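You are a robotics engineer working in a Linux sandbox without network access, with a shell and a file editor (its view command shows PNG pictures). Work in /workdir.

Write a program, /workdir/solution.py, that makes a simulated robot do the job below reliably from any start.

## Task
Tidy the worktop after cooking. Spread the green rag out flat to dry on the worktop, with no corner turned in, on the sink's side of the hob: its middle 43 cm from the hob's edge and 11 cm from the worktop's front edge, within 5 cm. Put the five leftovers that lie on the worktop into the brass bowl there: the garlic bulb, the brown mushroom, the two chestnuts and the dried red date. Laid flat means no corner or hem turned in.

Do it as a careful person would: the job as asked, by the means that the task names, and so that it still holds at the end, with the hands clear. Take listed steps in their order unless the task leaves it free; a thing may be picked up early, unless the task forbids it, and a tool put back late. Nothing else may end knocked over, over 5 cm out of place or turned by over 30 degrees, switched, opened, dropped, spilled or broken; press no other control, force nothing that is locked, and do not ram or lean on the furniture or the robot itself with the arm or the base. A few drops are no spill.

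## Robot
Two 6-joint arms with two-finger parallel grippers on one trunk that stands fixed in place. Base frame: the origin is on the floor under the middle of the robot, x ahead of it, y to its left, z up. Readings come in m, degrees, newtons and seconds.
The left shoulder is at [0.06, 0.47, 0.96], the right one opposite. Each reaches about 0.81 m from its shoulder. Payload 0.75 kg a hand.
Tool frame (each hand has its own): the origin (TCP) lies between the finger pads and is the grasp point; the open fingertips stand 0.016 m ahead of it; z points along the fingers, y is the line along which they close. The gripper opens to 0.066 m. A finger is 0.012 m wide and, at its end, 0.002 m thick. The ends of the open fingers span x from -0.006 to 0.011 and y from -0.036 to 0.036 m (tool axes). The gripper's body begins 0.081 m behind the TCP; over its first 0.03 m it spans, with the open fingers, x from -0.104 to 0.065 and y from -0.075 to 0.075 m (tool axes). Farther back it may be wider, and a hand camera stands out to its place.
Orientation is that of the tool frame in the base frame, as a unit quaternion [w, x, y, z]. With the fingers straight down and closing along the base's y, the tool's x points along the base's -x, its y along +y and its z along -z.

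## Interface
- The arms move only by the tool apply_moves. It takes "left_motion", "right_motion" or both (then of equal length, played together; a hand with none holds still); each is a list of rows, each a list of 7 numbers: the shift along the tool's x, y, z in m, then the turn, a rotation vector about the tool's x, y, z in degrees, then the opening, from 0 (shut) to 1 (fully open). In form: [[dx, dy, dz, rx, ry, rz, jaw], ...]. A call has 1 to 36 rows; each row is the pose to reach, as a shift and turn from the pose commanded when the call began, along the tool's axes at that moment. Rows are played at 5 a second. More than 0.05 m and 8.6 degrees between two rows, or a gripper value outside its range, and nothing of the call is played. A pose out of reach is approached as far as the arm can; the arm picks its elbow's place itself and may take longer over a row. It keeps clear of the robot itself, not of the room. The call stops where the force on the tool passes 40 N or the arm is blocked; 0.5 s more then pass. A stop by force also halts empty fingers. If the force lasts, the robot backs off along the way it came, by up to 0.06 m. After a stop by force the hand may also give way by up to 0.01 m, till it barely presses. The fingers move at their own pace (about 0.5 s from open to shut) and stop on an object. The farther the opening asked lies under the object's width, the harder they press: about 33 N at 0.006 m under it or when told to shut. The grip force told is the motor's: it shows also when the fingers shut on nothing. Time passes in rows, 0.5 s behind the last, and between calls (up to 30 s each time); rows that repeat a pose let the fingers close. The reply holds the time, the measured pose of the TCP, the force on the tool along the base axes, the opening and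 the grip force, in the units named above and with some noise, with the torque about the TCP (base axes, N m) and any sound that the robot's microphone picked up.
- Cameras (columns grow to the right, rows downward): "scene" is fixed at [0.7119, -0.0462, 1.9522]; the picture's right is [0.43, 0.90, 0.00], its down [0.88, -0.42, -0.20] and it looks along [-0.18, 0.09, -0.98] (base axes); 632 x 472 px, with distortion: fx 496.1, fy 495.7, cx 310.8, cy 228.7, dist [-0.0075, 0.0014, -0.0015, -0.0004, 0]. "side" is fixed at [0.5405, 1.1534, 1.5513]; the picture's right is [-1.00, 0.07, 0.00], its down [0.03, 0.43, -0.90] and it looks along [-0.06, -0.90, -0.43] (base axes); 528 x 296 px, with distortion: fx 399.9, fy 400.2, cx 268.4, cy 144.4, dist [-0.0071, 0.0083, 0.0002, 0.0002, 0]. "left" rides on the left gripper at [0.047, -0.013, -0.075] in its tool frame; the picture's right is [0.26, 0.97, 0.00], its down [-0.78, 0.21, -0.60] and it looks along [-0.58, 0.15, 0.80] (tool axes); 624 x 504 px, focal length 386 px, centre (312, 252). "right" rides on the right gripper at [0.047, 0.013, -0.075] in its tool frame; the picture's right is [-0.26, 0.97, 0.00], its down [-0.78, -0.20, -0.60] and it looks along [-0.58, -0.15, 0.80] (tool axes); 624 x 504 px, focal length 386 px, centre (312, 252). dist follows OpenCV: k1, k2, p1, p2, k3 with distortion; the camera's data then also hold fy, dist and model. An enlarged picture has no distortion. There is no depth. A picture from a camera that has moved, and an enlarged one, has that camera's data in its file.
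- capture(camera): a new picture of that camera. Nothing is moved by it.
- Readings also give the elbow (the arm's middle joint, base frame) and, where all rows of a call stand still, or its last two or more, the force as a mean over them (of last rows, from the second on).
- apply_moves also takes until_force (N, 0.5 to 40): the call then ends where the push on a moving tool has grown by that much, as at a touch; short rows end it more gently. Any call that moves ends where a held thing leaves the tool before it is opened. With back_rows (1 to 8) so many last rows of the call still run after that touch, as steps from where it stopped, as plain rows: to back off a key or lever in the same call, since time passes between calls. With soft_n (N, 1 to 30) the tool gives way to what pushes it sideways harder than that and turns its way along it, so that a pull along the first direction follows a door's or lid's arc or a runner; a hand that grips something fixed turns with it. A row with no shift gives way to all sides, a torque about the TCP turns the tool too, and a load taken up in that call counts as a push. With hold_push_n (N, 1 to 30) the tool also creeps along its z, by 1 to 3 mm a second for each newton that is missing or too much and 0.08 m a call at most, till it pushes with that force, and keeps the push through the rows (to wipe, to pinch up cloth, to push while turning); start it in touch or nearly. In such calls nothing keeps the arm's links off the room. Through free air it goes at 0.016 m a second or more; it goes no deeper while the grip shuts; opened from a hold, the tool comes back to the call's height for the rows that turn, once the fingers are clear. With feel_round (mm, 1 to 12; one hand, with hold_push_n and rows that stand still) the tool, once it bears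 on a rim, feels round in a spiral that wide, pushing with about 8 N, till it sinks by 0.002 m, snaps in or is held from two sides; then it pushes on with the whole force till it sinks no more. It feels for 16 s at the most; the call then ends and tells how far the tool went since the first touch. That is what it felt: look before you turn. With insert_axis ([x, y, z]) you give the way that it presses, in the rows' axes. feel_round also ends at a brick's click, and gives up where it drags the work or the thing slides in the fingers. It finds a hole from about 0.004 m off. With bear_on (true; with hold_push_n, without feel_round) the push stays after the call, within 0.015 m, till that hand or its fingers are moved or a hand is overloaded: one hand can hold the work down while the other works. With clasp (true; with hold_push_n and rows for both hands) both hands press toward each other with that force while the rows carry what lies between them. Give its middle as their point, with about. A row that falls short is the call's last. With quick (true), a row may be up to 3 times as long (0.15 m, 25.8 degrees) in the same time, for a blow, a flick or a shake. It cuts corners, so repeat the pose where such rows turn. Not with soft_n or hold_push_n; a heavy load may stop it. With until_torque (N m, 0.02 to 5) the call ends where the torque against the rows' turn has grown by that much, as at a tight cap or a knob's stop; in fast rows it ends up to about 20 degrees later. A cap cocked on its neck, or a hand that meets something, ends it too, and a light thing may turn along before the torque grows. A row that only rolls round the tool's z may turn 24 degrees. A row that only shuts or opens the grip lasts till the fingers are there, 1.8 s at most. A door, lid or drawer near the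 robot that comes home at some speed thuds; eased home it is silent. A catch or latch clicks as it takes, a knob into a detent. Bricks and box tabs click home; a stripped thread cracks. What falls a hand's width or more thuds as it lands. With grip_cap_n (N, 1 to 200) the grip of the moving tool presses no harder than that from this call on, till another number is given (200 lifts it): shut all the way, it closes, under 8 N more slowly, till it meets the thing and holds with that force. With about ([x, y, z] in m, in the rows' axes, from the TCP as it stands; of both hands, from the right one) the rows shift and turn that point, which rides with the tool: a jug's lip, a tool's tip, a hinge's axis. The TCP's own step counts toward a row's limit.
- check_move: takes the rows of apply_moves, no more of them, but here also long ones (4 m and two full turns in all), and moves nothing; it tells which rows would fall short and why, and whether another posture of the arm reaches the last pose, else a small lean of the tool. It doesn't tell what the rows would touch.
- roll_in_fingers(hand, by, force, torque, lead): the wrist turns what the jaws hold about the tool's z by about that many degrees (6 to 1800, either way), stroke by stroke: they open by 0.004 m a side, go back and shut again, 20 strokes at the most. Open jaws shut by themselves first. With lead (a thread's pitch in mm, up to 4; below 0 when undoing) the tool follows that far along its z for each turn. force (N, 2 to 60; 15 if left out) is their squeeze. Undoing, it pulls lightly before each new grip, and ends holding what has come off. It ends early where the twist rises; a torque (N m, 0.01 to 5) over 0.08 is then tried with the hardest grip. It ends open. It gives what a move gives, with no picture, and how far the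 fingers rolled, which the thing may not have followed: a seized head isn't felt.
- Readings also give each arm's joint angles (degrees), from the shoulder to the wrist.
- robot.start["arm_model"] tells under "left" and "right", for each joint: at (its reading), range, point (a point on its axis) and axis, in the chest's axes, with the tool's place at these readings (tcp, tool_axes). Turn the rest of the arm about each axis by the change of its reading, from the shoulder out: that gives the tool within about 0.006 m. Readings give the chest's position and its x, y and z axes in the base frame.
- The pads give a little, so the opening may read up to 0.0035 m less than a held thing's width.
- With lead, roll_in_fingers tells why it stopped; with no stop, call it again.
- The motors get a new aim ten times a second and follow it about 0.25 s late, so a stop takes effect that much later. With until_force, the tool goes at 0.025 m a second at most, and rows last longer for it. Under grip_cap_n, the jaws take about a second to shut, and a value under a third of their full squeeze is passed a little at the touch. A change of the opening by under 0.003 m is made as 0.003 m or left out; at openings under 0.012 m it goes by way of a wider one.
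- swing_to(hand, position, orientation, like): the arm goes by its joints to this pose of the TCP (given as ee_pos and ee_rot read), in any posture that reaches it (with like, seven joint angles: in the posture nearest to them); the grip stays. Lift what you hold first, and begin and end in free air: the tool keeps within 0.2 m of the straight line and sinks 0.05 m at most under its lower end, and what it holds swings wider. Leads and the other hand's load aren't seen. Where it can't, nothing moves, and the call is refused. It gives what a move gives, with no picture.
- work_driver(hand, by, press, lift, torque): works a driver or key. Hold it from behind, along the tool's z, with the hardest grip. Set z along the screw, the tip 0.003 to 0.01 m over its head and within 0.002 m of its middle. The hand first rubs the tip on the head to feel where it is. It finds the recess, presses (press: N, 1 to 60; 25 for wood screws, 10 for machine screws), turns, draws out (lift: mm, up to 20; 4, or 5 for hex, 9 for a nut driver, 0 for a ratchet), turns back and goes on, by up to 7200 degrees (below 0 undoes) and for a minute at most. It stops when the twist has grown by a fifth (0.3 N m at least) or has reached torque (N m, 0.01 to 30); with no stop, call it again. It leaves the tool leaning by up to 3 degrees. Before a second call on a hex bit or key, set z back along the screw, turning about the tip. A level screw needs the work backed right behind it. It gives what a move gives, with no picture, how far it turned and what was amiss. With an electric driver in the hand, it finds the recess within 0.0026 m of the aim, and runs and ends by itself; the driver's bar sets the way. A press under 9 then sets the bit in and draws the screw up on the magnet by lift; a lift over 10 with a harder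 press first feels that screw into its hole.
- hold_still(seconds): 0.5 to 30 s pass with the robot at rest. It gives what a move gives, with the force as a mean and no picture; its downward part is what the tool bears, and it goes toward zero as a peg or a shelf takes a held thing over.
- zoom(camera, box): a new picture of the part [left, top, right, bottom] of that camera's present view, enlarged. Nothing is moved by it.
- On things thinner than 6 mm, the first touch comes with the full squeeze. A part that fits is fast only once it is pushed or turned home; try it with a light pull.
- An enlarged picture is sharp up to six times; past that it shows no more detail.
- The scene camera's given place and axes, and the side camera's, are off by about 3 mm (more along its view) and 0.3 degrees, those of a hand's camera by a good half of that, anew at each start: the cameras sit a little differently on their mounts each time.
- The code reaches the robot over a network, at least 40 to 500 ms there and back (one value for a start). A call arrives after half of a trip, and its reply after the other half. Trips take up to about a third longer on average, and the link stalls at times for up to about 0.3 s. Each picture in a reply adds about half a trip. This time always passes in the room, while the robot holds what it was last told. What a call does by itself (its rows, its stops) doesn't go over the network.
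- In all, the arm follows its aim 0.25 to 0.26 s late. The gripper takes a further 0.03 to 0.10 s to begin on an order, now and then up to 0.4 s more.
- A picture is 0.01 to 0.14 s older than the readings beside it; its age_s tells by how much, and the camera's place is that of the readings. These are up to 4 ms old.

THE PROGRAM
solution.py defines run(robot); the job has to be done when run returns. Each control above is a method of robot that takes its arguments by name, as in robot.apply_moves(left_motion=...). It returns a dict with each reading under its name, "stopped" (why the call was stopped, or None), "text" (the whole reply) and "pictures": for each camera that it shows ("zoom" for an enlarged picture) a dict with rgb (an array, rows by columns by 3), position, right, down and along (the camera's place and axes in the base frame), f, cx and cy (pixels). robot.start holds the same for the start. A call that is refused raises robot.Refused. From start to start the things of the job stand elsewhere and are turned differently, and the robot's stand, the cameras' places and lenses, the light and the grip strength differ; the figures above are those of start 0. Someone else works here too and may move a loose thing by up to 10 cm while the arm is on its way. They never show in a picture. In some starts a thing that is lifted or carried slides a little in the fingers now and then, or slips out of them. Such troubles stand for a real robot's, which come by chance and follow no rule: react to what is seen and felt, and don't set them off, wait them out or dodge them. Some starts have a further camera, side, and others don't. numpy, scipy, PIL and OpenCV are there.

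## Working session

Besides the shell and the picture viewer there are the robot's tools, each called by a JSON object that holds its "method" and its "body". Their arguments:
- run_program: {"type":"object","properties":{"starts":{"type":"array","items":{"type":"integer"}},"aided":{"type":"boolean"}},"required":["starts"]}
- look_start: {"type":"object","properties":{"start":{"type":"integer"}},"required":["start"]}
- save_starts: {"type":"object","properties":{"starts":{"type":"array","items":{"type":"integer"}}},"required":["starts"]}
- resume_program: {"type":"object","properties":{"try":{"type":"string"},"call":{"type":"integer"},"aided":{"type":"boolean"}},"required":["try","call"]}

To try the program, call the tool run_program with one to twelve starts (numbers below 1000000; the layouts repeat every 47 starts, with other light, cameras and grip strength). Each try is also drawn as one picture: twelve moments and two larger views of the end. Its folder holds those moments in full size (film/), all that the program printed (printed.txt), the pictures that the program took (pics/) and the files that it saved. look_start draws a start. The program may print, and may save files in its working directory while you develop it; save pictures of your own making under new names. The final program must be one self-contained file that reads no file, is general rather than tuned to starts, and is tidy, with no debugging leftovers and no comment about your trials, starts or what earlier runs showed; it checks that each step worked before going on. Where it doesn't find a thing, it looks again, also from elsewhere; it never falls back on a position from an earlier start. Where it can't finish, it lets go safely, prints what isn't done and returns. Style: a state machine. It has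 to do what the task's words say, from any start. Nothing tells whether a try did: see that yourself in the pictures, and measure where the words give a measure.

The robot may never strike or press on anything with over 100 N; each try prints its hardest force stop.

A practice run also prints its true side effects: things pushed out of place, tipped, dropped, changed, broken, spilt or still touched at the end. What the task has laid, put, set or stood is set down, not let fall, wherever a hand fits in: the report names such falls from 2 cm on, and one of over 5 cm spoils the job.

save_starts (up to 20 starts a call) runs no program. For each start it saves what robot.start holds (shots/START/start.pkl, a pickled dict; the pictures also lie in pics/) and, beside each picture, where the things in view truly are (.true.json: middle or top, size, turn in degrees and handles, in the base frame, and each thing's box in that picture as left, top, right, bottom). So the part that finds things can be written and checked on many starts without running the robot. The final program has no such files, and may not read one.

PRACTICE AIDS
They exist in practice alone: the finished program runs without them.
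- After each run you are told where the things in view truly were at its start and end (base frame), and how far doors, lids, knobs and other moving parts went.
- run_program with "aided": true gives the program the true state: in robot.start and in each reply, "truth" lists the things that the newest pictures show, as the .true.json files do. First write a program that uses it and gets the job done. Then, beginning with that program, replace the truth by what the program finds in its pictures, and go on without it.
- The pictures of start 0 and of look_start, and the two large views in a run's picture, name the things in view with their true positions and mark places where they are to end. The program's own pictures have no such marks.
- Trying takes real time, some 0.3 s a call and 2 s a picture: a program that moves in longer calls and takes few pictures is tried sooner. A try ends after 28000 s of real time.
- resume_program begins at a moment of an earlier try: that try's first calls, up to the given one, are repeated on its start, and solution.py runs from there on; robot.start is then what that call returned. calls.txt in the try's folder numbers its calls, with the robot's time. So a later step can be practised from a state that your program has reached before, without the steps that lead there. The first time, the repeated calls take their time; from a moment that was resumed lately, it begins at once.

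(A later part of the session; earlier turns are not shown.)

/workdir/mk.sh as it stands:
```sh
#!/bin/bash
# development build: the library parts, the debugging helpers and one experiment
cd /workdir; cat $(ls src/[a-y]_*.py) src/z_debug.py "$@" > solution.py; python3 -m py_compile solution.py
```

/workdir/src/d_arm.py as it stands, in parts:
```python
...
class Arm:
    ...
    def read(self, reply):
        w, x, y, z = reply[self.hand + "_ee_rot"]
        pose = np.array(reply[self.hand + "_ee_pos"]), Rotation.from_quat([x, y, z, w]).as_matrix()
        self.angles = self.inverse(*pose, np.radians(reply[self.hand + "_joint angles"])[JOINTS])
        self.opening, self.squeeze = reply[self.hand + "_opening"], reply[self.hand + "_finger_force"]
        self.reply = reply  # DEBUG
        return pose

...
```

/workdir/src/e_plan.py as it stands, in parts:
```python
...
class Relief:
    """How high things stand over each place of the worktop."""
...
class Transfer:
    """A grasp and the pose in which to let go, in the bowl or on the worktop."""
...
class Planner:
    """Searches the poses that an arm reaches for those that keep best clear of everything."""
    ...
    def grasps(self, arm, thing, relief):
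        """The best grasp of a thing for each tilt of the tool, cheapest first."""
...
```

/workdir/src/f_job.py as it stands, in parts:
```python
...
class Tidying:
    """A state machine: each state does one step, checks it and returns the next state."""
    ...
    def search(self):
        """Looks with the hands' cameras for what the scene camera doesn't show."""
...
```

View /workdir/runs/022_start307/film.png

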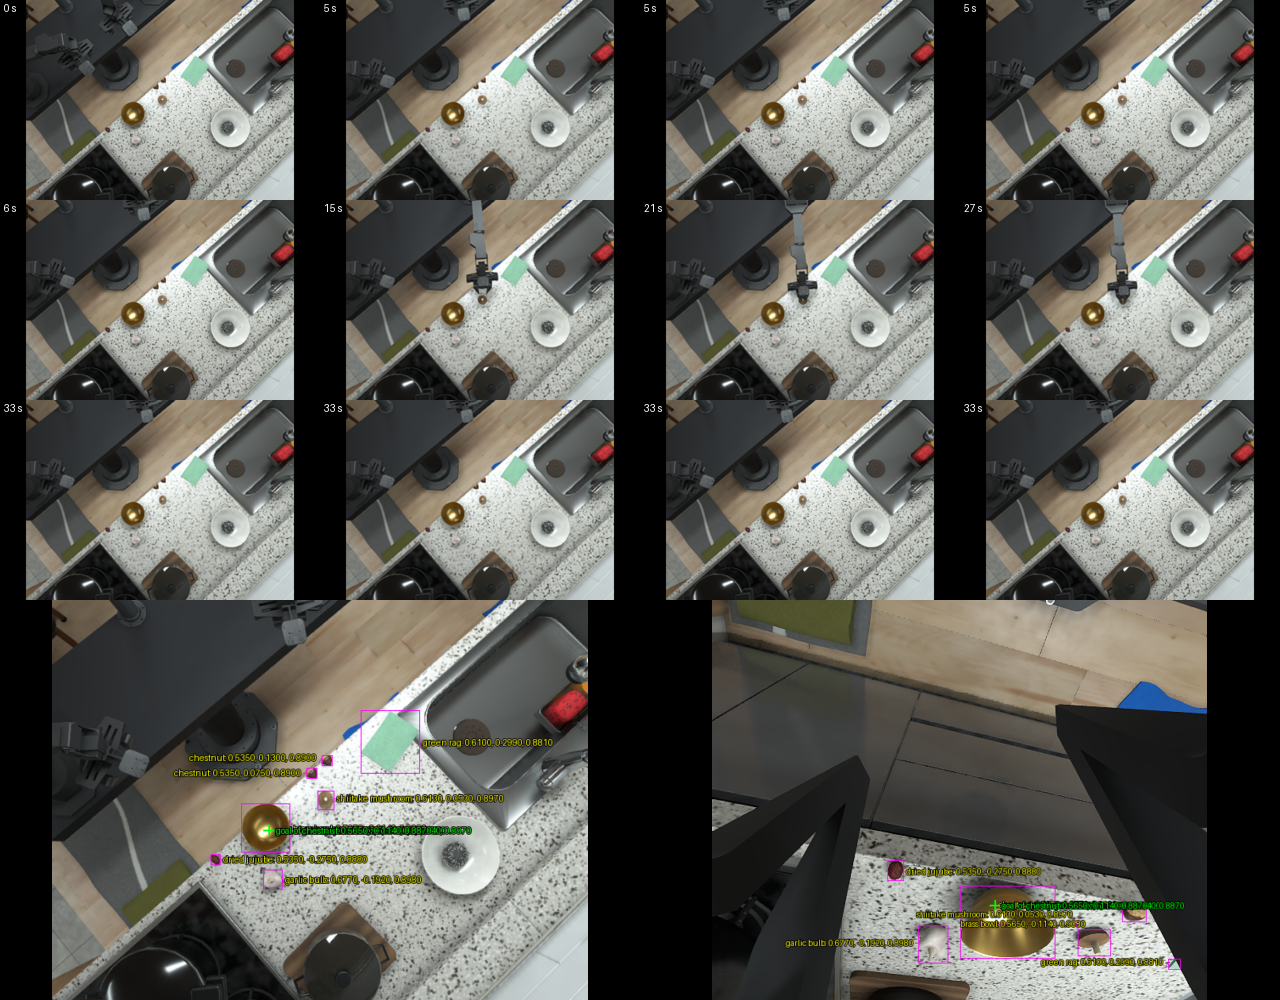

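```bash
cd /workdir && cat > solution.py <<'EOF'
def run(robot):
    r = robot.hold_still(seconds=0.5)
    print(r["left_opening"], r["left_finger_force"])
EOF
```

```text
(no output)
```

{"method": "resume_program", "body": {"try": "022_start307", "call": 14}}

```text
start 307: the program ran to its end; ended at 22 s after 1 calls; force stops 0; side effects: shiitake is still touched; picture: runs/023_start307/film.png
truly, at the start (base frame, m): green rag middle [0.61, 0.299, 0.881], its own corners [[0.545, 0.359, 0.881], [0.578, 0.216, 0.881], [0.675, 0.24, 0.881], [0.641, 0.381, 0.881]], 100% lying open; worktop top [0.69, -0.1, 0.88], turned -90.0 degrees; dried jujube middle [0.535, -0.275, 0.888], turned -90.0 degrees; brass bowl middle [0.565, -0.114, 0.908], turned -90.0 degrees; garlic bulb middle [0.677, -0.192, 0.898], turned 72.0 degrees; shiitake mushroom middle [0.611, 0.052, 0.897], turned 157.0 degrees; chestnut middle [0.535, 0.075, 0.89], turned -90.0 degrees; chestnut middle [0.535, 0.13, 0.89], turned -90.0 degrees
truly, at the end (base frame, m): green rag middle [0.61, 0.299, 0.881], its own corners [[0.545, 0.359, 0.881], [0.578, 0.216, 0.881], [0.675, 0.24, 0.881], [0.641, 0.381, 0.881]], 100% lying open; worktop top [0.69, -0.1, 0.88], turned -90.0 degrees; dried jujube middle [0.535, -0.275, 0.888], turned -90.0 degrees; brass bowl middle [0.565, -0.114, 0.908], turned -90.0 degrees; garlic bulb middle [0.677, -0.192, 0.898], turned 72.0 degrees; shiitake mushroom middle [0.614, 0.054, 0.897], turned 158.0 degrees; chestnut middle [0.535, 0.075, 0.89], turned -90.0 degrees; chestnut middle [0.535, 0.13, 0.89], turned -90.0 degrees; top kitchen drawer middle [0.729, -0.026, 0.655], slid to 0.0 (shut 0.0, open 0.4); scourer bowl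 middle [0.951, 0.212, 0.912], turned -90.0 degrees; steel scourer middle [0.951, 0.212, 0.901], turned -90.0 degrees; black soup pot middle [0.95, -0.2, 0.941], turned -110.0 degrees; wooden pot board middle [0.95, -0.2, 0.887], turned -87.0 degrees; black soup pot lid middle [0.95, -0.2, 1.014], turned -90.0 degrees
truly, parts that move: top kitchen drawer slides from 0 (shut) to 400 (open) mm: 0 at the start, 0 to 0 on the way, 0 at the end
0.0108 2.4
```

```bash
cd /workdir && for r in 017_start307 020_start307; do echo $r; awk '/^PLAN mushroom/{on=1} /^PLAN (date|chestnut|garlic|slide)/{on=0} on' runs/$r/debug.txt | grep -v '^   locate\|^  \[\|^  options\|^still' | sed 's/ways.*J3/J3/' | cut -c1-210 | head -42; done
```

```text
017_start307
PLAN mushroom left worktop at [0.602 0.054 0.916] yaw -38 tilt 44 width 0.012 open 0.036 cost 2.3 11.6 release [ 0.546 -0.011  0.916] tilt 44.0
move left 15 t 14.3 miss mm [ 0.6 -0.3  5. ] J3 61.0 minJ5 40.0 F [-16.3, 10.2, -0.8] jaw 0.0359 0.0
look left [0.5792 0.0717 0.979 ] surprise mm [-1.9  2.3 -5.6] deg [-0.3 -0.2  0.3]
move left 8 t 17.0 miss mm [0.3 0.6 2.7] J3 54.0 minJ5 38.0 F [-19.4, 13.3, 0.1] jaw 0.0359 0.0
move left 5 t 18.7 miss mm [ 0.1 -1.6  0.5] J3 53.0 minJ5 37.0 F [-17.8, 13.7, 1.6] jaw 0.0359 0.5
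settle miss [ 0.1 -1.5  0.5]
grip left 0.0 t 22.2 jaw 0.0092 6.1
STATE carry
move left 9 t 24.7 miss mm [-0.4 -0.7  3.3] J3 52.0 minJ5 38.0 F [-12.9, 11.9, -0.5] jaw 0.0092 5.8
STATE place
look left FAILED
move left 3 t 26.3 miss mm [-1.6 -0.4  1. ] J3 53.0 minJ5 38.0 F [2.5, -2.0, 5.9] jaw 0.0092 6.0
move left 3 t 27.5 miss mm [ 0.  -0.6  1.5] J3 54.0 minJ5 37.0 F [1.7, -2.5, 6.4] jaw 0.0092 5.7
settle miss [-0.  -0.6  1.6]
grip left 0.022199999999999998 t 29.4 jaw 0.0221 0.0
STATE withdraw
move left 8 t 31.6 miss mm [2.1 1.3 1.4] J3 53.0 minJ5 38.0 F [1.0, -0.4, -7.1] jaw 0.0221 0.1
move left 15 t 35.2 miss mm [-0.5  0.4 -1.1] J3 100.0 minJ5 45.0 F [9.8, -8.7, 4.6] jaw 0.0221 0.1
STATE survey
SURVEY 1 rag (array([0.087, 0.644]), array([0.101, 0.151], dtype=float32)) bowl [ 0.558 -0.115] [('date', 0.529, -0.277), ('mushroom', 0.548, -0.01), ('chestnut', 0.527, 0.131), ('chestnut', 0.527, 0.075), ('ga
STATE decide
STATE slide_rag
PLAN mushroom right bowl at [ 0.544 -0.01   0.915] yaw 7 tilt 48 width 0.012 open 0.036 cost 3.3 6.1 release [ 0.539 -0.125  0.941] tilt 24.0
move right 14 t 181.1 miss mm [-1.4  1.5  3.3] J3 55.0 minJ5 54.0 F [-13.7, -20.9, -3.0] jaw 0.0367 0.0
look right [ 0.5145 -0.0116  0.9826] surprise mm [-0.6  0.7 -0.5] deg [ 0.   0.  -0.1]
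move right 8 t 183.7 miss mm [-0.7  0.5  2.6] J3 54.0 minJ5 49.0 F [-13.5, -17.4, 0.2] jaw 0.0367 0.1
move right 5 t 185.4 miss mm [-0.3  1.5  0.1] J3 53.0 minJ5 49.0 F [-15.0, -18.5, 1.2] jaw 0.0367 0.1
settle miss [-0.3  1.4  0.1]
grip right 0.0 t 188.4 jaw 0.0076 22.0
STATE carry
move right 15 t 192.1 miss mm [ 0.8 -0.8  2.1] J3 58.0 minJ5 49.0 F [-1.2, -0.9, -8.9] jaw 0.007 19.9
STATE place
look right [ 0.5399 -0.1271  0.9845] surprise mm [ 0.3 -1.5  0.3] deg [-0.  -0.2  0.1]
move right 6 t 194.3 miss mm [0.3 0.3 0.5] J3 63.0 minJ5 59.0 F [2.3, 1.2, 5.0] jaw 0.007 20.0
move right 3 t 195.5 miss mm [0.5 0.3 2.9] J3 64.0 minJ5 58.0 F [5.9, 3.9, 6.9] jaw 0.007 19.8
settle miss [0.5 0.3 2.9]
grip right 0.0206 t 197.8 jaw 0.0211 0.1
STATE withdraw
move right 6 t 199.6 miss mm [0.  0.4 3.6] J3 60.0 minJ5 59.0 F [0.1, 0.4, -8.8] jaw 0.0211 0.1
move right 13 t 202.9 miss mm [ 0.5 -0.7 -0.6] J3 100.0 minJ5 65.0 F [8.7, 8.2, 4.3] jaw 0.0211 0.1
STATE survey
SURVEY 7 rag (array([0.116, 0.435]), array([0.101, 0.15 ], dtype=float32)) bowl [ 0.557 -0.115] [('garlic', 0.671, -0.196)] in: ['mushroom']
020_start307
PLAN mushroom left worktop at [0.603 0.057 0.914] yaw -80 tilt 64 width 0.012 open 0.036 cost 6.4 9.9 release [0.679 0.013 0.915] tilt 64.0
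move left 22 t 13.3 miss mm [-0.3  0.2  4.6] J3 56.0 minJ5 48.0 F [-22.9, 6.7, 0.1] jaw 0.0359 0.0
look left [0.5923 0.1006 0.9686] surprise mm [-2.9  5.3 -8.1] deg [-0.7  0.6 -0.2]
move left 8 t 16.0 miss mm [-0.2 -1.1  2.1] J3 46.0 minJ5 57.0 F [-22.8, 10.3, 2.4] jaw 0.0359 0.1
move left 4 t 17.5 miss mm [2.7 0.3 1.8] J3 43.0 minJ5 56.0 F [-21.1, 9.4, 1.7] jaw 0.0359 0.1
move left 2 t 18.6 miss mm [-1.1 -0.6 -0.6] J3 44.0 minJ5 56.0 F [30.0, -12.0, -6.6] jaw 0.0359 0.0
settle miss [-1.1 -0.6 -0.6]
grip left 0.008 t 21.5 jaw 0.0103 5.0
STATE carry
move left 12 t 24.5 miss mm [-0.1 -0.7 -5.2] J3 17.0 minJ5 25.0 F [8.3, -4.0, -0.9] jaw 0.01 4.5
STATE place
look left FAILED
move left 2 t 25.8 miss mm [ 0.1 -0.5 -3.9] J3 17.0 minJ5 29.0 F [7.0, -2.6, -7.4] jaw 0.01 4.5
move left 3 t 27.2 miss mm [-0.7 -0.4  0. ] J3 22.0 minJ5 28.0 F [-11.4, 7.6, 2.8] jaw 0.0103 4.8
settle miss [-2.7  0.8  0.1]
grip left 0.0233 t 29.4 jaw 0.0232 0.1
STATE withdraw
move left 8 t 31.7 miss mm [ 0.4 -0.3  1.3] J3 34.0 minJ5 22.0 F [1.4, 0.0, -7.2] jaw 0.0232 0.1
move left 17 t 35.7 miss mm [-0.7  1.  -1.1] J3 99.0 minJ5 24.0 F [7.2, -5.6, 1.5] jaw 0.0232 0.1
STATE survey
TRUTH [('rag', 0.61, 0.299, 0.881, 1.0), ('jujube', 0.535, -0.275, 0.888, 0), ('bowl', 0.565, -0.114, 0.908, 0), ('bulb', 0.677, -0.192, 0.898, 10), ('mushroom', 0.688, 0.014, 0.897, 0), ('chestnut', 0.535, 0.0
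SURVEY 1 rag (array([0.087, 0.644]), array([0.101, 0.151], dtype=float32)) bowl [ 0.558 -0.115] [('date', 0.529, -0.277), ('mushroom', 0.682, 0.014), ('chestnut', 0.527, 0.131), ('chestnut', 0.527, 0.075), ('ga
STATE _far
STATE pick
PLAN mushroom left worktop at [0.674 0.018 0.914] yaw -30 tilt 64 width 0.012 open 0.036 cost 32.8 46.1 release [ 0.538 -0.005  0.914] tilt 64.0
move left 17 t 41.5 miss mm [ 0.7 -0.5  6.1] J3 50.0 minJ5 20.0 F [-19.6, 17.2, -0.7] jaw 0.0362 0.0
look left [0.6439 0.0347 0.9787] surprise mm [ 1.4 -1.6  0.2] deg [ 0.1 -0.1 -0.2]
move left 8 t 44.0 miss mm [-0.5 -0.8  3.4] J3 35.0 minJ5 20.0 F [-24.9, 20.9, 1.7] jaw 0.0362 0.0
move left 5 t 45.7 miss mm [ 0.6 -0.1  2. ] J3 29.0 minJ5 23.0 F [-24.9, 20.3, 2.1] jaw 0.0362 0.1
move left 2 t 46.7 miss mm [0.8 1.5 0.3] J3 29.0 minJ5 24.0 F [27.3, -23.9, -7.0] jaw 0.0362 0.0
settle miss [0.8 1.4 0.2]
grip left 0.008 t 49.7 jaw 0.0103 6.4
STATE carry
move left 12 t 52.8 miss mm [ 0.2 -1.   6.3] J3 49.0 minJ5 24.0 F [-10.5, 17.4, 2.4] jaw 0.0103 6.4
STATE place
look left FAILED
move left 4 t 54.6 miss mm [-1.5  0.8 -3.6] J3 50.0 minJ5 57.0 F [1.6, -2.8, 4.0] jaw 0.0103 5.3
move left 3 t 55.8 miss mm [ 0.3 -0.5 -0.4] J3 50.0 minJ5 57.0 F [5.9, -11.7, 5.6] jaw 0.0103 5.5
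settle miss [ 0.2 -0.5 -0.5]
grip left 0.0233 t 57.3 jaw 0.0232 0.1
STATE withdraw
move left 7 t 59.3 miss mm [ 0.2 -1.6  3.8] J3 51.0 minJ5 57.0 F [2.9, -2.7, -6.9] jaw 0.0232 0.1
```

View /workdir/runs/022_start307/pics/013_left.png

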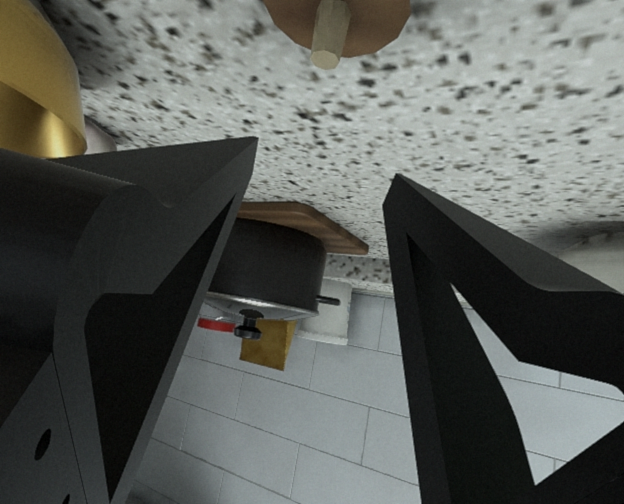

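```bash
cd /workdir && cat > solution.py <<'EOF'
def run(robot):
    robot.capture(camera="left")
    r = robot.apply_moves(left_motion=[[0,0,0,0,0,0,9.56/66]]*3, grip_cap_n=200)
    print(r["left_opening"], r["left_finger_force"], r["stopped"], r["text"][-300:])
    robot.capture(camera="left")
    r = robot.hold_still(seconds=0.5)
    print(r["left_opening"], r["left_finger_force"])
EOF
```

```text
(no output)
```

{"method": "resume_program", "body": {"try": "022_start307", "call": 15}}

```text
start 307: the program ran to its end; ended at 27 s after 4 calls; force stops 0; side effects: shiitake broken; shiitake is still touched; picture: runs/024_start307/film.png
truly, at the start (base frame, m): green rag middle [0.61, 0.299, 0.881], its own corners [[0.545, 0.359, 0.881], [0.578, 0.216, 0.881], [0.675, 0.24, 0.881], [0.641, 0.381, 0.881]], 100% lying open; worktop top [0.69, -0.1, 0.88], turned -90.0 degrees; dried jujube middle [0.535, -0.275, 0.888], turned -90.0 degrees; brass bowl middle [0.565, -0.114, 0.908], turned -90.0 degrees; garlic bulb middle [0.677, -0.192, 0.898], turned 72.0 degrees; shiitake mushroom middle [0.611, 0.052, 0.897], turned 157.0 degrees; chestnut middle [0.535, 0.075, 0.89], turned -90.0 degrees; chestnut middle [0.535, 0.13, 0.89], turned -90.0 degrees
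truly, at the end (base frame, m): green rag middle [0.61, 0.299, 0.881], its own corners [[0.545, 0.359, 0.881], [0.578, 0.216, 0.881], [0.675, 0.24, 0.881], [0.641, 0.381, 0.881]], 100% lying open; worktop top [0.69, -0.1, 0.88], turned -90.0 degrees; dried jujube middle [0.535, -0.275, 0.888], turned -90.0 degrees; brass bowl middle [0.565, -0.114, 0.908], turned -90.0 degrees; garlic bulb middle [0.677, -0.192, 0.898], turned 72.0 degrees; shiitake mushroom middle [0.613, 0.053, 0.897], turned 158.0 degrees; chestnut middle [0.535, 0.075, 0.89], turned -90.0 degrees; chestnut middle [0.535, 0.13, 0.89], turned -90.0 degrees; top kitchen drawer middle [0.729, -0.026, 0.655], slid to 0.0 (shut 0.0, open 0.4); scourer bowl middle [0.951, 0.212, 0.912], turned -90.0 degrees; steel scourer middle [0.951, 0.212, 0.901], turned -90.0 degrees; black soup pot middle [0.95, -0.2, 0.941], turned -110.0 degrees; wooden pot board middle [0.95, -0.2, 0.887], turned -87.0 degrees; black soup pot lid middle [0.95, -0.2, 1.014], turned -90.0 degrees
truly, parts that move: top kitchen drawer slides from 0 (shut) to 400 (open) mm: 0 at the start, 0 to 0 on the way, 0 at the end
0.0092 0.5 stopped in row 3 (left hand): the held thing left the tool; the commanded pose is now the measured one ow: [0.053, -0.478, 1.2659]
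left joints allow a turn about the tool's z of: [170.0, -180.0]
chest position: [0.0002, -0.0001, 0.9602]
chest axes: [[1.0, 0.0, 0.0], [0.0, 1.0, 0.0], [0.0, 0.0, 1.0]]
stopped in row 3 (left hand): the held thing left the tool; the commanded pose is now the measured one
0.0095 1.3
```

```bash
cd /workdir && ls runs/024_start307/pics && python3 - <<'EOF'
import cv2,glob,numpy as np
f=sorted(glob.glob('runs/024_start307/pics/*_left.png'))[-2:]
print(f)
im=[cv2.resize(cv2.imread(x)[40:300,180:460],None,fx=2.2,fy=2.2,interpolation=cv2.INTER_CUBIC) for x in f]
cv2.imwrite('v/a.png',np.hstack(im))
EOF
```

```text
020_left.json
020_left.png
023_left.json
023_left.png
['runs/024_start307/pics/020_left.png', 'runs/024_start307/pics/023_left.png']
```

View /workdir/v/a.png

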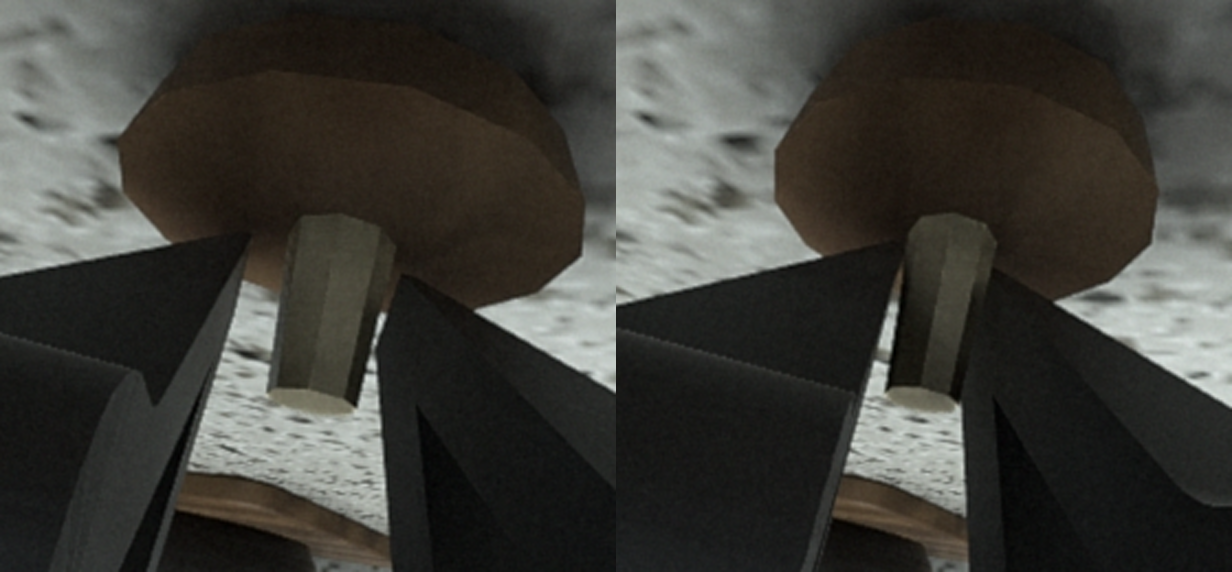

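```bash
cd /workdir && python3 - <<'EOF'
import re,glob
rows=[]
for f in sorted(glob.glob('runs/0[012]*/debug.txt')):
    on=False;o=[]
    src=open(f.replace('debug.txt','solution.py')).read()
    for l in open(f):
        if l.startswith('PLAN'):
            on=l.split()[1]=='mushroom'
            if on:
                m=re.search(r'tilt (\d+) width (\S+) open (\S+)',l);head=f'{l.split()[2][0]}{m[1]}' if m else '?'
        elif on and l.startswith('grip'):
            w=l.split()
            try:
                if float(w[2])<0.0105: o.append(f'{head} c{float(w[2])*1000:.1f} {float(w[-2])*1000:.1f}/{w[-1]}=w{float(w[-2])*1000+.08*float(w[-1]):.1f}')
            except: pass
    if o: print(f[5:-10].replace('_start','/'),' | '.join(o))
EOF
```

```text
007/5 r36 c0.0 9.5/13.0=w10.5 | r0 c0.0 9.5/12.8=w10.5
008/0 l52 c0.0 9.3/16.3=w10.6 | r40 c0.0 9.3/15.6=w10.5
008/2 r40 c0.0 9.7/11.0=w10.6 | r0 c0.0 9.7/10.6=w10.5
008/26 l40 c0.0 9.5/11.5=w10.4 | r48 c0.0 9.9/10.9=w10.8
008/8 r56 c0.0 8.8/11.3=w9.7
009/1000 r48 c0.0 9.9/12.8=w10.9 | r12 c0.0 10.2/10.6=w11.0
009/11 l32 c0.0 9.4/11.8=w10.3 | r40 c0.0 9.5/13.3=w10.6
009/15 r40 c0.0 9.3/14.8=w10.5 | r12 c0.0 9.0/16.8=w10.3
009/19 l32 c0.0 9.2/12.9=w10.2 | r36 c0.0 8.5/16.3=w9.8
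009/3 l44 c0.0 10.2/11.2=w11.1 | r36 c0.0 9.4/13.6=w10.5
009/31 l44 c0.0 9.1/15.0=w10.3 | r40 c0.0 9.5/15.5=w10.7
009/34 r52 c0.0 9.7/10.7=w10.6 | r12 c0.0 9.9/14.0=w11.0
009/42 l48 c0.0 9.1/13.8=w10.2 | r44 c0.0 9.5/15.8=w10.8
009/43 r44 c0.0 8.6/15.2=w9.8
009/49 r40 c0.0 9.9/11.4=w10.8 | r0 c0.0 9.9/11.3=w10.8
009/7 r40 c0.0 9.0/15.5=w10.2 | r8 c0.0 8.8/17.4=w10.2
009/8 l48 c0.0 9.2/10.8=w10.1 | l48 c0.0 9.2/11.8=w10.1
011/149 l48 c0.0 9.9/6.3=w10.4 | r40 c0.0 9.6/6.7=w10.1
012/148 r40 c0.0 9.2/7.1=w9.8 | r12 c0.0 9.1/11.8=w10.0
012/157 l24 c0.0 10.3/6.4=w10.8 | l24 c0.0 11.0/3.1=w11.2
012/158 l32 c0.0 10.6/5.5=w11.0 | l24 c0.0 10.9/7.9=w11.5
012/160 l32 c0.0 9.5/8.9=w10.2 | r32 c0.0 9.7/8.7=w10.4
012/172 l48 c0.0 10.2/6.7=w10.7 | r40 c0.0 9.6/7.1=w10.2
012/177 l44 c0.0 9.9/6.7=w10.4 | r48 c0.0 9.6/6.5=w10.1
012/181 l28 c0.0 9.8/6.0=w10.3 | l20 c0.0 9.5/11.0=w10.4
012/183 l52 c0.0 10.1/8.4=w10.8 | r48 c0.0 10.1/5.2=w10.5
012/184 r44 c0.0 9.7/7.4=w10.3
013/235 l32 c0.0 0.0/6.3=w0.5 | l56 c0.0 10.0/10.8=w10.9
013/236 l36 c0.0 9.4/10.4=w10.2 | r36 c0.0 9.4/6.2=w9.9
013/237 r40 c0.0 9.6/6.2=w10.1 | r0 c0.0 10.4/4.8=w10.8
013/238 l44 c0.0 10.1/5.7=w10.6 | r36 c0.0 9.7/6.1=w10.2
013/239 r44 c0.0 9.5/6.8=w10.0 | r4 c0.0 10.2/6.5=w10.7
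013/240 r40 c0.0 9.7/8.8=w10.4 | r16 c0.0 11.0/3.7=w11.3
013/241 l48 c0.0 9.6/5.7=w10.1 | r36 c0.0 9.4/6.1=w9.9
013/244 r48 c0.0 9.3/6.3=w9.8 | r12 c0.0 9.3/6.9=w9.9
013/248 l48 c0.0 9.9/5.4=w10.3 | r40 c0.0 9.9/5.1=w10.3
013/249 r52 c0.0 9.2/14.6=w10.4 | r20 c0.0 10.0/12.8=w11.0
013/260 l44 c0.0 9.7/5.3=w10.1 | r48 c0.0 10.1/3.6=w10.4
013/261 l40 c0.0 10.1/6.4=w10.6 | r48 c0.0 9.9/6.4=w10.4
014/14 l64 c0.0 9.1/6.5=w9.6 | r60 c0.0 9.1/6.0=w9.6 | r8 c0.0 9.9/6.9=w10.5
014/25 l64 c0.0 10.4/3.8=w10.7 | l64 c0.0 10.3/7.3=w10.9
015/14 r52 c0.0 9.1/5.9=w9.6
015/237 r40 c0.0 9.2/6.5=w9.7
015/248 l48 c0.0 9.5/8.1=w10.1
015/25 l44 c0.0 10.4/3.8=w10.7
016/291 r52 c0.0 9.9/5.3=w10.3 | r16 c0.0 10.4/4.6=w10.8
017/296 r52 c0.0 10.5/3.4=w10.8 | r8 c0.0 9.5/8.6=w10.2
017/298 l24 c0.0 10.8/4.1=w11.1 | l24 c0.0 9.7/5.2=w10.1
017/299 l32 c0.0 10.1/7.1=w10.7 | l24 c0.0 9.4/10.7=w10.3
017/300 l32 c0.0 9.5/6.5=w10.0 | l24 c0.0 9.2/7.4=w9.8
017/303 l24 c0.0 10.1/15.9=w11.4 | l24 c0.0 10.9/3.0=w11.1
017/307 l44 c0.0 9.2/6.1=w9.7 | r48 c0.0 7.6/22.0=w9.4
017/308 l40 c0.0 0.0/6.4=w0.5 | l54 c0.0 9.4/10.8=w10.3 | l56 c0.0 9.6/3.4=w9.9 | l60 c0.0 9.6/6.7=w10.1 | l54 c0.0 8.9/10.8=w9.8 | l60 c0.0 9.1/11.1=w10.0
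017/316 r52 c0.0 9.9/4.4=w10.3 | r12 c0.0 10.6/4.3=w10.9
017/318 l44 c0.0 0.0/18.0=w1.4 | l58 c0.0 9.9/3.5=w10.2 | r52 c0.0 8.6/11.2=w9.5
017/322 l28 c0.0 9.9/3.8=w10.2 | l24 c0.0 10.4/4.3=w10.7
017/324 l54 c0.0 10.1/4.7=w10.5 | r48 c0.0 8.6/12.5=w9.6
017/325 r44 c0.0 9.5/5.7=w10.0
020/25 l64 c8.0 9.5/9.2=w10.2 | l62 c8.0 9.4/10.9=w10.3 | r40 c8.0 9.5/9.8=w10.3 | r12 c8.0 10.3/5.8=w10.8
020/307 l64 c8.0 10.3/5.0=w10.7 | l64 c8.0 10.3/6.4=w10.8 | r50 c8.0 8.9/15.2=w10.1
020/36 l64 c8.0 9.8/4.6=w10.2
021/237 r40 c7.8 9.2/14.0=w10.3
022/307 l44 c10.2 10.8/2.5=w11.0
```

```bash
cd /workdir && cat > /tmp/exp_grip.py <<'EOF'

def _d(self):
    if getattr(self, "_did", 0): return None
    self._did = 1
    P = Planner(self.scene, self.arms, self.failures)
    th = [t for t in self.scene.loose if t.kind is MUSHROOM][0]
    relief = Relief(self.scene, without=[th])
    g = min([g for a in self.arms for g in P.grasps(a, th, relief)], key=lambda g: g.cost)
    self.transfer = Transfer(g, g.pose, False, 0)
    return self.pick
Tidying.decide = _d
_grip = Arm.grip
class Done(Exception): pass
def _g(self, jaw, **k):
    if "grip_cap_n" not in k: return _grip(self, jaw, **k)
    out, last = [], None
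    for c in np.arange(10.6, 6.0, -0.3):
        st = ""
        try: _grip(self, c / 1000, grip_cap_n=200)
        except Halted: st = "!"
        w = self.opening * 1000 + .08 * self.squeeze
        out.append(f"{c:.1f}>{self.opening*1000:.1f}/{self.squeeze}{st}")
        if st or (last and self.squeeze < last - 2.5): break
        last = self.squeeze
        try: _grip(self, 0.018)
        except Halted: pass
    print(" ".join(out)); raise Done
Arm.grip = _g
_run2 = run
def run(robot):
    try: _run2(robot)
    except Done: pass
EOF
./mk.sh /tmp/exp_grip.py
```

```text
(no output)
```

{"method": "run_program", "body": {"starts": [307]}}

```text
start 307: the program ran to its end; ended at 29 s after 20 calls; force stops 0; side effects: shiitake broken; shiitake is still touched; picture: runs/025_start307/film.png
truly, at the start (base frame, m): green rag middle [0.61, 0.299, 0.881], its own corners [[0.545, 0.359, 0.881], [0.578, 0.216, 0.881], [0.675, 0.24, 0.881], [0.641, 0.381, 0.881]], 100% lying open; worktop top [0.69, -0.1, 0.88], turned -90.0 degrees; dried jujube middle [0.535, -0.275, 0.888], turned -90.0 degrees; brass bowl middle [0.565, -0.114, 0.908], turned -90.0 degrees; garlic bulb middle [0.677, -0.192, 0.898], turned 72.0 degrees; shiitake mushroom middle [0.611, 0.052, 0.897], turned 157.0 degrees; chestnut middle [0.535, 0.075, 0.89], turned -90.0 degrees; chestnut middle [0.535, 0.13, 0.89], turned -90.0 degrees
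truly, at the end (base frame, m): green rag middle [0.61, 0.299, 0.881], its own corners [[0.545, 0.359, 0.881], [0.578, 0.216, 0.881], [0.675, 0.24, 0.881], [0.641, 0.381, 0.881]], 100% lying open; worktop top [0.69, -0.1, 0.88], turned -90.0 degrees; dried jujube middle [0.535, -0.275, 0.888], turned -90.0 degrees; brass bowl middle [0.565, -0.114, 0.908], turned -90.0 degrees; garlic bulb middle [0.677, -0.192, 0.898], turned 72.0 degrees; shiitake mushroom middle [0.613, 0.053, 0.897], turned 156.0 degrees; chestnut middle [0.535, 0.075, 0.89], turned -90.0 degrees; chestnut middle [0.535, 0.13, 0.89], turned -90.0 degrees; top kitchen drawer middle [0.729, -0.026, 0.655], slid to 0.0 (shut 0.0, open 0.4); scourer bowl middle [0.951, 0.212, 0.912], turned -90.0 degrees; steel scourer middle [0.951, 0.212, 0.901], turned -90.0 degrees; black soup pot middle [0.95, -0.2, 0.941], turned -110.0 degrees; wooden pot board middle [0.95, -0.2, 0.887], turned -87.0 degrees; black soup pot lid middle [0.95, -0.2, 1.014], turned -90.0 degrees
truly, parts that move: top kitchen drawer slides from 0 (shut) to 400 (open) mm: 0 at the start, 0 to 0 on the way, 0 at the end
10.6>10.8/1.5 10.3>11.1/0.8 10.0>10.3/4.3 9.7>9.5/0.2!
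```

{"method": "run_program", "body": {"starts": [237,260,291,316]}}

```text
start 237: the program ran to its end; ended at 22 s after 16 calls; force stops 0; side effects: shiitake is still touched; picture: runs/026_start237/film.png
truly, at the start (base frame, m): green rag middle [0.56, 0.199, 0.881], its own corners [[0.495, 0.259, 0.881], [0.528, 0.116, 0.881], [0.625, 0.14, 0.881], [0.591, 0.281, 0.881]], 100% lying open; worktop top [0.64, -0.2, 0.88], turned -90.0 degrees; dried jujube middle [0.485, -0.375, 0.888], turned -90.0 degrees; brass bowl middle [0.515, -0.214, 0.908], turned -90.0 degrees; garlic bulb middle [0.585, -0.322, 0.898], turned 3.0 degrees; shiitake mushroom middle [0.641, -0.094, 0.897], turned -73.0 degrees; chestnut middle [0.485, -0.025, 0.89], turned -90.0 degrees; chestnut middle [0.485, 0.03, 0.89], turned -90.0 degrees
truly, at the end (base frame, m): green rag middle [0.56, 0.199, 0.881], its own corners [[0.495, 0.259, 0.881], [0.528, 0.116, 0.881], [0.625, 0.14, 0.881], [0.591, 0.281, 0.881]], 100% lying open; worktop top [0.64, -0.2, 0.88], turned -90.0 degrees; dried jujube middle [0.485, -0.375, 0.888], turned -90.0 degrees; brass bowl middle [0.515, -0.214, 0.908], turned -90.0 degrees; garlic bulb middle [0.585, -0.322, 0.898], turned 3.0 degrees; shiitake mushroom middle [0.642, -0.092, 0.897], turned -72.0 degrees; chestnut middle [0.485, -0.025, 0.89], turned -90.0 degrees; chestnut middle [0.485, 0.03, 0.89], turned -90.0 degrees; top kitchen drawer middle [0.679, -0.125, 0.655], slid to 0.0 (shut 0.0, open 0.4); scourer bowl middle [0.901, 0.112, 0.912], turned -90.0 degrees; steel scourer middle [0.901, 0.112, 0.901], turned -90.0 degrees; black soup pot middle [0.9, -0.3, 0.941], turned -110.0 degrees; wooden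 pot board middle [0.9, -0.3, 0.887], turned -87.0 degrees; black soup pot lid middle [0.9, -0.3, 1.014], turned -90.0 degrees
truly, parts that move: top kitchen drawer slides from 0 (shut) to 400 (open) mm: 0 at the start, 0 to 0 on the way, 0 at the end
10.6>11.1/1.1 10.3>10.7/2.3!

start 260: the program ran to its end; ended at 45 s after 28 calls; force stops 0; side effects: shiitake broken; shiitake is still touched; picture: runs/026_start260/film.png
truly, at the start (base frame, m): green rag middle [0.61, 0.299, 0.881], its own corners [[0.545, 0.359, 0.881], [0.578, 0.216, 0.881], [0.675, 0.24, 0.881], [0.641, 0.381, 0.881]], 100% lying open; worktop top [0.69, -0.1, 0.88], turned -90.0 degrees; dried jujube middle [0.535, -0.275, 0.888], turned -90.0 degrees; brass bowl middle [0.565, -0.114, 0.908], turned -90.0 degrees; garlic bulb middle [0.677, -0.192, 0.898], turned 72.0 degrees; shiitake mushroom middle [0.611, 0.052, 0.897], turned 157.0 degrees; chestnut middle [0.535, 0.075, 0.89], turned -90.0 degrees; chestnut middle [0.535, 0.13, 0.89], turned -90.0 degrees
truly, at the end (base frame, m): green rag middle [0.61, 0.299, 0.881], its own corners [[0.545, 0.359, 0.881], [0.578, 0.216, 0.881], [0.675, 0.24, 0.881], [0.641, 0.381, 0.881]], 100% lying open; worktop top [0.69, -0.1, 0.88], turned -90.0 degrees; dried jujube middle [0.535, -0.275, 0.888], turned -90.0 degrees; brass bowl middle [0.565, -0.114, 0.908], turned -90.0 degrees; garlic bulb middle [0.677, -0.192, 0.898], turned 72.0 degrees; shiitake mushroom middle [0.608, 0.051, 0.897], turned 158.0 degrees; chestnut middle [0.535, 0.075, 0.89], turned -90.0 degrees; chestnut middle [0.535, 0.13, 0.89], turned -90.0 degrees; top kitchen drawer middle [0.729, -0.026, 0.655], slid to 0.0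 (shut 0.0, open 0.4); scourer bowl middle [0.951, 0.212, 0.912], turned -90.0 degrees; steel scourer middle [0.951, 0.212, 0.901], turned -90.0 degrees; black soup pot middle [0.95, -0.2, 0.941], turned -110.0 degrees; wooden pot board middle [0.95, -0.2, 0.887], turned -87.0 degrees; black soup pot lid middle [0.95, -0.2, 1.014], turned -90.0 degrees
truly, parts that move: top kitchen drawer slides from 0 (shut) to 400 (open) mm: 0 at the start, 0 to 0 on the way, 0 at the end
10.6>14.0/0.2 10.3>10.5/0.0 10.0>10.1/0.1 9.7>10.1/0.1 9.4>9.4/2.1 9.1>9.4/1.9 8.8>9.4/2.8 8.5>9.4/4.2!

start 291: the program ran to its end; ended at 28 s after 20 calls; force stops 0; side effects: shiitake is still touched; picture: runs/026_start291/film.png
truly, at the start (base frame, m): green rag middle [0.56, 0.249, 0.881], its own corners [[0.495, 0.309, 0.881], [0.528, 0.166, 0.881], [0.625, 0.19, 0.881], [0.591, 0.331, 0.881]], 100% lying open; worktop top [0.64, -0.15, 0.88], turned -90.0 degrees; dried jujube middle [0.485, -0.325, 0.888], turned -90.0 degrees; brass bowl middle [0.515, -0.164, 0.908], turned -90.0 degrees; garlic bulb middle [0.625, -0.182, 0.898], turned -168.0 degrees; shiitake mushroom middle [0.62, -0.011, 0.897], turned 27.0 degrees; chestnut middle [0.485, 0.025, 0.89], turned -90.0 degrees; chestnut middle [0.485, 0.08, 0.89], turned -90.0 degrees
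truly, at the end (base frame, m): green rag middle [0.56, 0.249, 0.881], its own corners [[0.495, 0.309, 0.881], [0.528, 0.166, 0.881], [0.625, 0.19, 0.881], [0.591, 0.331, 0.881]], 100% lying open; worktop top [0.64, -0.15, 0.88], turned -90.0 degrees; dried jujube middle [0.485, -0.325, 0.888], turned -90.0 degrees; brass bowl middle [0.515, -0.164, 0.908], turned -90.0 degrees; garlic bulb middle [0.625, -0.182, 0.898], turned -168.0 degrees; shiitake mushroom middle [0.621, -0.011, 0.897], turned 28.0 degrees; chestnut middle [0.485, 0.025, 0.89], turned -90.0 degrees; chestnut middle [0.485, 0.08, 0.89], turned -90.0 degrees; top kitchen drawer middle [0.679, -0.075, 0.655], slid to 0.0 (shut 0.0, open 0.4); scourer bowl middle [0.901, 0.162, 0.912], turned -90.0 degrees; steel scourer middle [0.901, 0.162, 0.901], turned -90.0 degrees; black soup pot middle [0.9, -0.25, 0.941], turned -110.0 degrees; wooden pot board middle [0.9, -0.25, 0.887], turned -87.0 degrees; black soup pot lid middle [0.9, -0.25, 1.014], turned -90.0 degrees
truly, parts that move: top kitchen drawer slides from 0 (shut) to 400 (open) mm: 0 at the start, 0 to 0 on the way, 0 at the end
10.6>10.9/1.3 10.3>10.4/1.9 10.0>9.2/12.5 9.7>10.1/2.4

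start 316: the program ran to its end; ended at 43 s after 30 calls; force stops 0; side effects: shiitake is still touched; picture: runs/026_start316/film.png
truly, at the start (base frame, m): green rag middle [0.61, 0.249, 0.881], its own corners [[0.545, 0.309, 0.881], [0.578, 0.166, 0.881], [0.675, 0.189, 0.881], [0.641, 0.331, 0.881]], 100% lying open; worktop top [0.69, -0.15, 0.88], turned -90.0 degrees; dried jujube middle [0.535, -0.325, 0.888], turned -90.0 degrees; brass bowl middle [0.565, -0.164, 0.908], turned -90.0 degrees; garlic bulb middle [0.544, -0.257, 0.898], turned -90.0 degrees; shiitake mushroom middle [0.633, -0.007, 0.897], turned -3.0 degrees; chestnut middle [0.535, 0.025, 0.89], turned -90.0 degrees; chestnut middle [0.535, 0.08, 0.89], turned -90.0 degrees
truly, at the end (base frame, m): green rag middle [0.61, 0.249, 0.881], its own corners [[0.545, 0.309, 0.881], [0.578, 0.166, 0.881], [0.675, 0.189, 0.881], [0.641, 0.331, 0.881]], 100% lying open; worktop top [0.69, -0.15, 0.88], turned -90.0 degrees; dried jujube middle [0.535, -0.325, 0.888], turned -90.0 degrees; brass bowl middle [0.565, -0.164, 0.908], turned -90.0 degrees; garlic bulb middle [0.544, -0.257, 0.898], turned -90.0 degrees; shiitake mushroom middle [0.634, -0.007, 0.897], turned -3.0 degrees; chestnut middle [0.535, 0.025, 0.89], turned -90.0 degrees; chestnut middle [0.535, 0.08, 0.89], turned -90.0 degrees; top kitchen drawer middle [0.729, -0.076, 0.655], slid to 0.0 (shut 0.0, open 0.4); scourer bowl middle [0.951, 0.162, 0.912], turned -90.0 degrees; steel scourer middle [0.951, 0.162, 0.901], turned -90.0 degrees; black soup pot middle [0.95, -0.25, 0.941], turned -110.0 degrees; wooden pot board middle [0.95, -0.25, 0.887], turned -87.0 degrees; black soup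 pot lid middle [0.95, -0.25, 1.014], turned -90.0 degrees
truly, parts that move: top kitchen drawer slides from 0 (shut) to 400 (open) mm: 0 at the start, 0 to 0 on the way, 0 at the end
10.6>10.9/0.7 10.3>10.9/2.0 10.0>10.6/2.3 9.7>10.6/3.1 9.4>10.6/3.3 9.1>10.6/4.0 8.8>10.6/3.5 8.5>9.6/11.1 8.2>10.2/6.4
```

```bash
cd /workdir && python3 - <<'EOF'
import re,glob,collections,numpy as np
D=collections.defaultdict(list)
for f in sorted(glob.glob('runs/0[012]*/debug.txt')):
    k=None
    if int(f[5:8])<11: continue
    for l in open(f):
        if l.startswith('PLAN'): k=l.split()[1]
        elif k and l.startswith('grip'):
            w=l.split()
            try:
                if float(w[2])==0 and float(w[-2])>0.004: D[k].append((float(w[-2])*1000,float(w[-1])))
            except: pass
for k,v in D.items():
    v=np.array(v);print(k,len(v),'open',np.percentile(v[:,0],[0,50,100]).round(1),'force',np.percentile(v[:,1],[0,5,25,50,75,95,100]).round(1))
EOF
grep -h '^grip' runs/026_start260/debug.txt | head -8; grep -h '^PLAN\|^settle' runs/02[256]_start*/debug.txt | cut -c1-160
```

```text
mushroom 79 open [ 7.6  9.7 11. ] force [ 3.   3.5  5.2  6.4  8.  12.5 22. ]
date 41 open [18.9 19.2 30.9] force [5.4 5.6 7.1 7.6 8.  8.6 9.2]
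chestnut 98 open [28.1 29.  35.3] force [5.4 5.8 6.9 7.7 8.4 8.9 9.1]
garlic 40 open [40.3 45.8 49. ] force [5.9 6.3 7.4 7.8 8.3 8.8 9. ]
grip left 0.0106 t 18.9 jaw 0.014 0.2
grip left 0.018 t 20.8 jaw 0.0179 0.0
grip left 0.010299999999999998 t 23.0 jaw 0.0105 0.0
grip left 0.018 t 24.7 jaw 0.0183 0.0
grip left 0.009999999999999998 t 26.2 jaw 0.0101 0.1
grip left 0.018 t 28.1 jaw 0.0183 0.1
grip left 0.009699999999999997 t 29.5 jaw 0.0101 0.1
grip left 0.018 t 31.4 jaw 0.0183 0.1
PLAN mushroom left worktop at [0.602 0.054 0.916] yaw -38 tilt 44 width 0.012 open 0.036 cost 2.3 11.2 release [ 0.545 -0.003  0.916] tilt 44.0
settle miss [ 0.5 -0.4  0.6]
PLAN mushroom left worktop at [0.602 0.054 0.916] yaw -38 tilt 44 width 0.012 open 0.036 cost 2.3 0 release [0.602 0.054 0.916] tilt 44.0
settle miss [ 0.8 -1.4  0.8]
PLAN mushroom right worktop at [ 0.637 -0.09   0.915] yaw 9 tilt 48 width 0.012 open 0.036 cost 2.6 0 release [ 0.637 -0.09   0.915] tilt 48.0
settle miss [0.5 0.7 0.5]
PLAN mushroom left worktop at [0.605 0.049 0.916] yaw -38 tilt 44 width 0.012 open 0.036 cost 2.4 0 release [0.605 0.049 0.916] tilt 44.0
settle miss [-0.8 -0.8  0.8]
PLAN mushroom right worktop at [ 0.617 -0.009  0.915] yaw 28 tilt 52 width 0.012 open 0.036 cost 4.6 0 release [ 0.617 -0.009  0.915] tilt 52.0
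settle miss [-0.5  0.2  0.9]
PLAN mushroom right worktop at [ 0.63  -0.011  0.915] yaw 33 tilt 54 width 0.012 open 0.036 cost 4.9 0 release [ 0.63  -0.011  0.915] tilt 54.0
settle miss [-0.2  0.8  1. ]
```

```bash
cd /workdir && cat > /tmp/exp_grip.py <<'EOF'

def _d(self):
    if getattr(self, "_did", 0): return None
    self._did = 1
    P = Planner(self.scene, self.arms, self.failures)
    th = [t for t in self.scene.loose if t.kind is MUSHROOM][0]
    th.stem = None
    relief = Relief(self.scene, without=[th])
    g = min([g for a in self.arms for g in P.grasps(a, th, relief)], key=lambda g: g.cost)
    self.transfer = Transfer(g, g.pose, False, 0)
    return self.pick
Tidying.decide = _d
_grip = Arm.grip
class Done(Exception): pass
def _g(self, jaw, **k):
    if "grip_cap_n" not in k: return _grip(self, jaw, **k)
    out, last = [], None
    for c in (5, 7, 9, 11, 13, 15, 17, 19, 21, 24, 27, 30, 200):
        st = ""
        try: _grip(self, 0, grip_cap_n=c)
        except Halted: st = "!"
        out.append(f"{c}>{self.opening*1000:.1f}/{self.squeeze}{st}")
        if st or (last and self.opening < last - 0.003): break
        last = self.opening
        try: _grip(self, self.opening + .006)
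        except Halted: pass
    print(" ".join(out)); raise Done
Arm.grip = _g
_run2 = run
def run(robot):
    try: _run2(robot)
    except Done: pass
EOF
./mk.sh /tmp/exp_grip.py
```

```text
(no output)
```

{"method": "run_program", "body": {"starts": [307]}}

```text
start 307: the program ran to its end; ended at 52 s after 35 calls; force stops 0; side effects: shiitake broken; shiitake is still touched; picture: runs/027_start307/film.png
truly, at the start (base frame, m): green rag middle [0.61, 0.299, 0.881], its own corners [[0.545, 0.359, 0.881], [0.578, 0.216, 0.881], [0.675, 0.24, 0.881], [0.641, 0.381, 0.881]], 100% lying open; worktop top [0.69, -0.1, 0.88], turned -90.0 degrees; dried jujube middle [0.535, -0.275, 0.888], turned -90.0 degrees; brass bowl middle [0.565, -0.114, 0.908], turned -90.0 degrees; garlic bulb middle [0.677, -0.192, 0.898], turned 72.0 degrees; shiitake mushroom middle [0.611, 0.052, 0.897], turned 157.0 degrees; chestnut middle [0.535, 0.075, 0.89], turned -90.0 degrees; chestnut middle [0.535, 0.13, 0.89], turned -90.0 degrees
truly, at the end (base frame, m): green rag middle [0.61, 0.299, 0.881], its own corners [[0.545, 0.359, 0.881], [0.578, 0.216, 0.881], [0.675, 0.24, 0.881], [0.641, 0.381, 0.881]], 100% lying open; worktop top [0.69, -0.1, 0.88], turned -90.0 degrees; dried jujube middle [0.535, -0.275, 0.888], turned -90.0 degrees; brass bowl middle [0.565, -0.114, 0.908], turned -90.0 degrees; garlic bulb middle [0.677, -0.192, 0.898], turned 72.0 degrees; shiitake mushroom middle [0.611, 0.051, 0.897], turned 159.0 degrees; chestnut middle [0.535, 0.075, 0.89], turned -90.0 degrees; chestnut middle [0.535, 0.13, 0.89], turned -90.0 degrees; top kitchen drawer middle [0.729, -0.026, 0.655], slid to 0.0 (shut 0.0, open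 0.4); steel scourer middle [0.951, 0.212, 0.901], turned -90.0 degrees; scourer bowl middle [0.951, 0.212, 0.912], turned -90.0 degrees; wooden pot board middle [0.95, -0.2, 0.887], turned -87.0 degrees; black soup pot middle [0.95, -0.2, 0.941], turned -110.0 degrees; black soup pot lid middle [0.95, -0.2, 1.014], turned -90.0 degrees
truly, parts that move: top kitchen drawer slides from 0 (shut) to 400 (open) mm: 0 at the start, 0 to 0 on the way, 0 at the end
5>49.4/3.6 7>47.8/6.2 9>47.8/6.1 11>47.3/8.9 13>46.4/10.5 15>46.2/12.5 17>45.6/13.7 19>43.5/17.3 21>41.8/17.8 24>41.0/17.3 27>37.8/21.1
```

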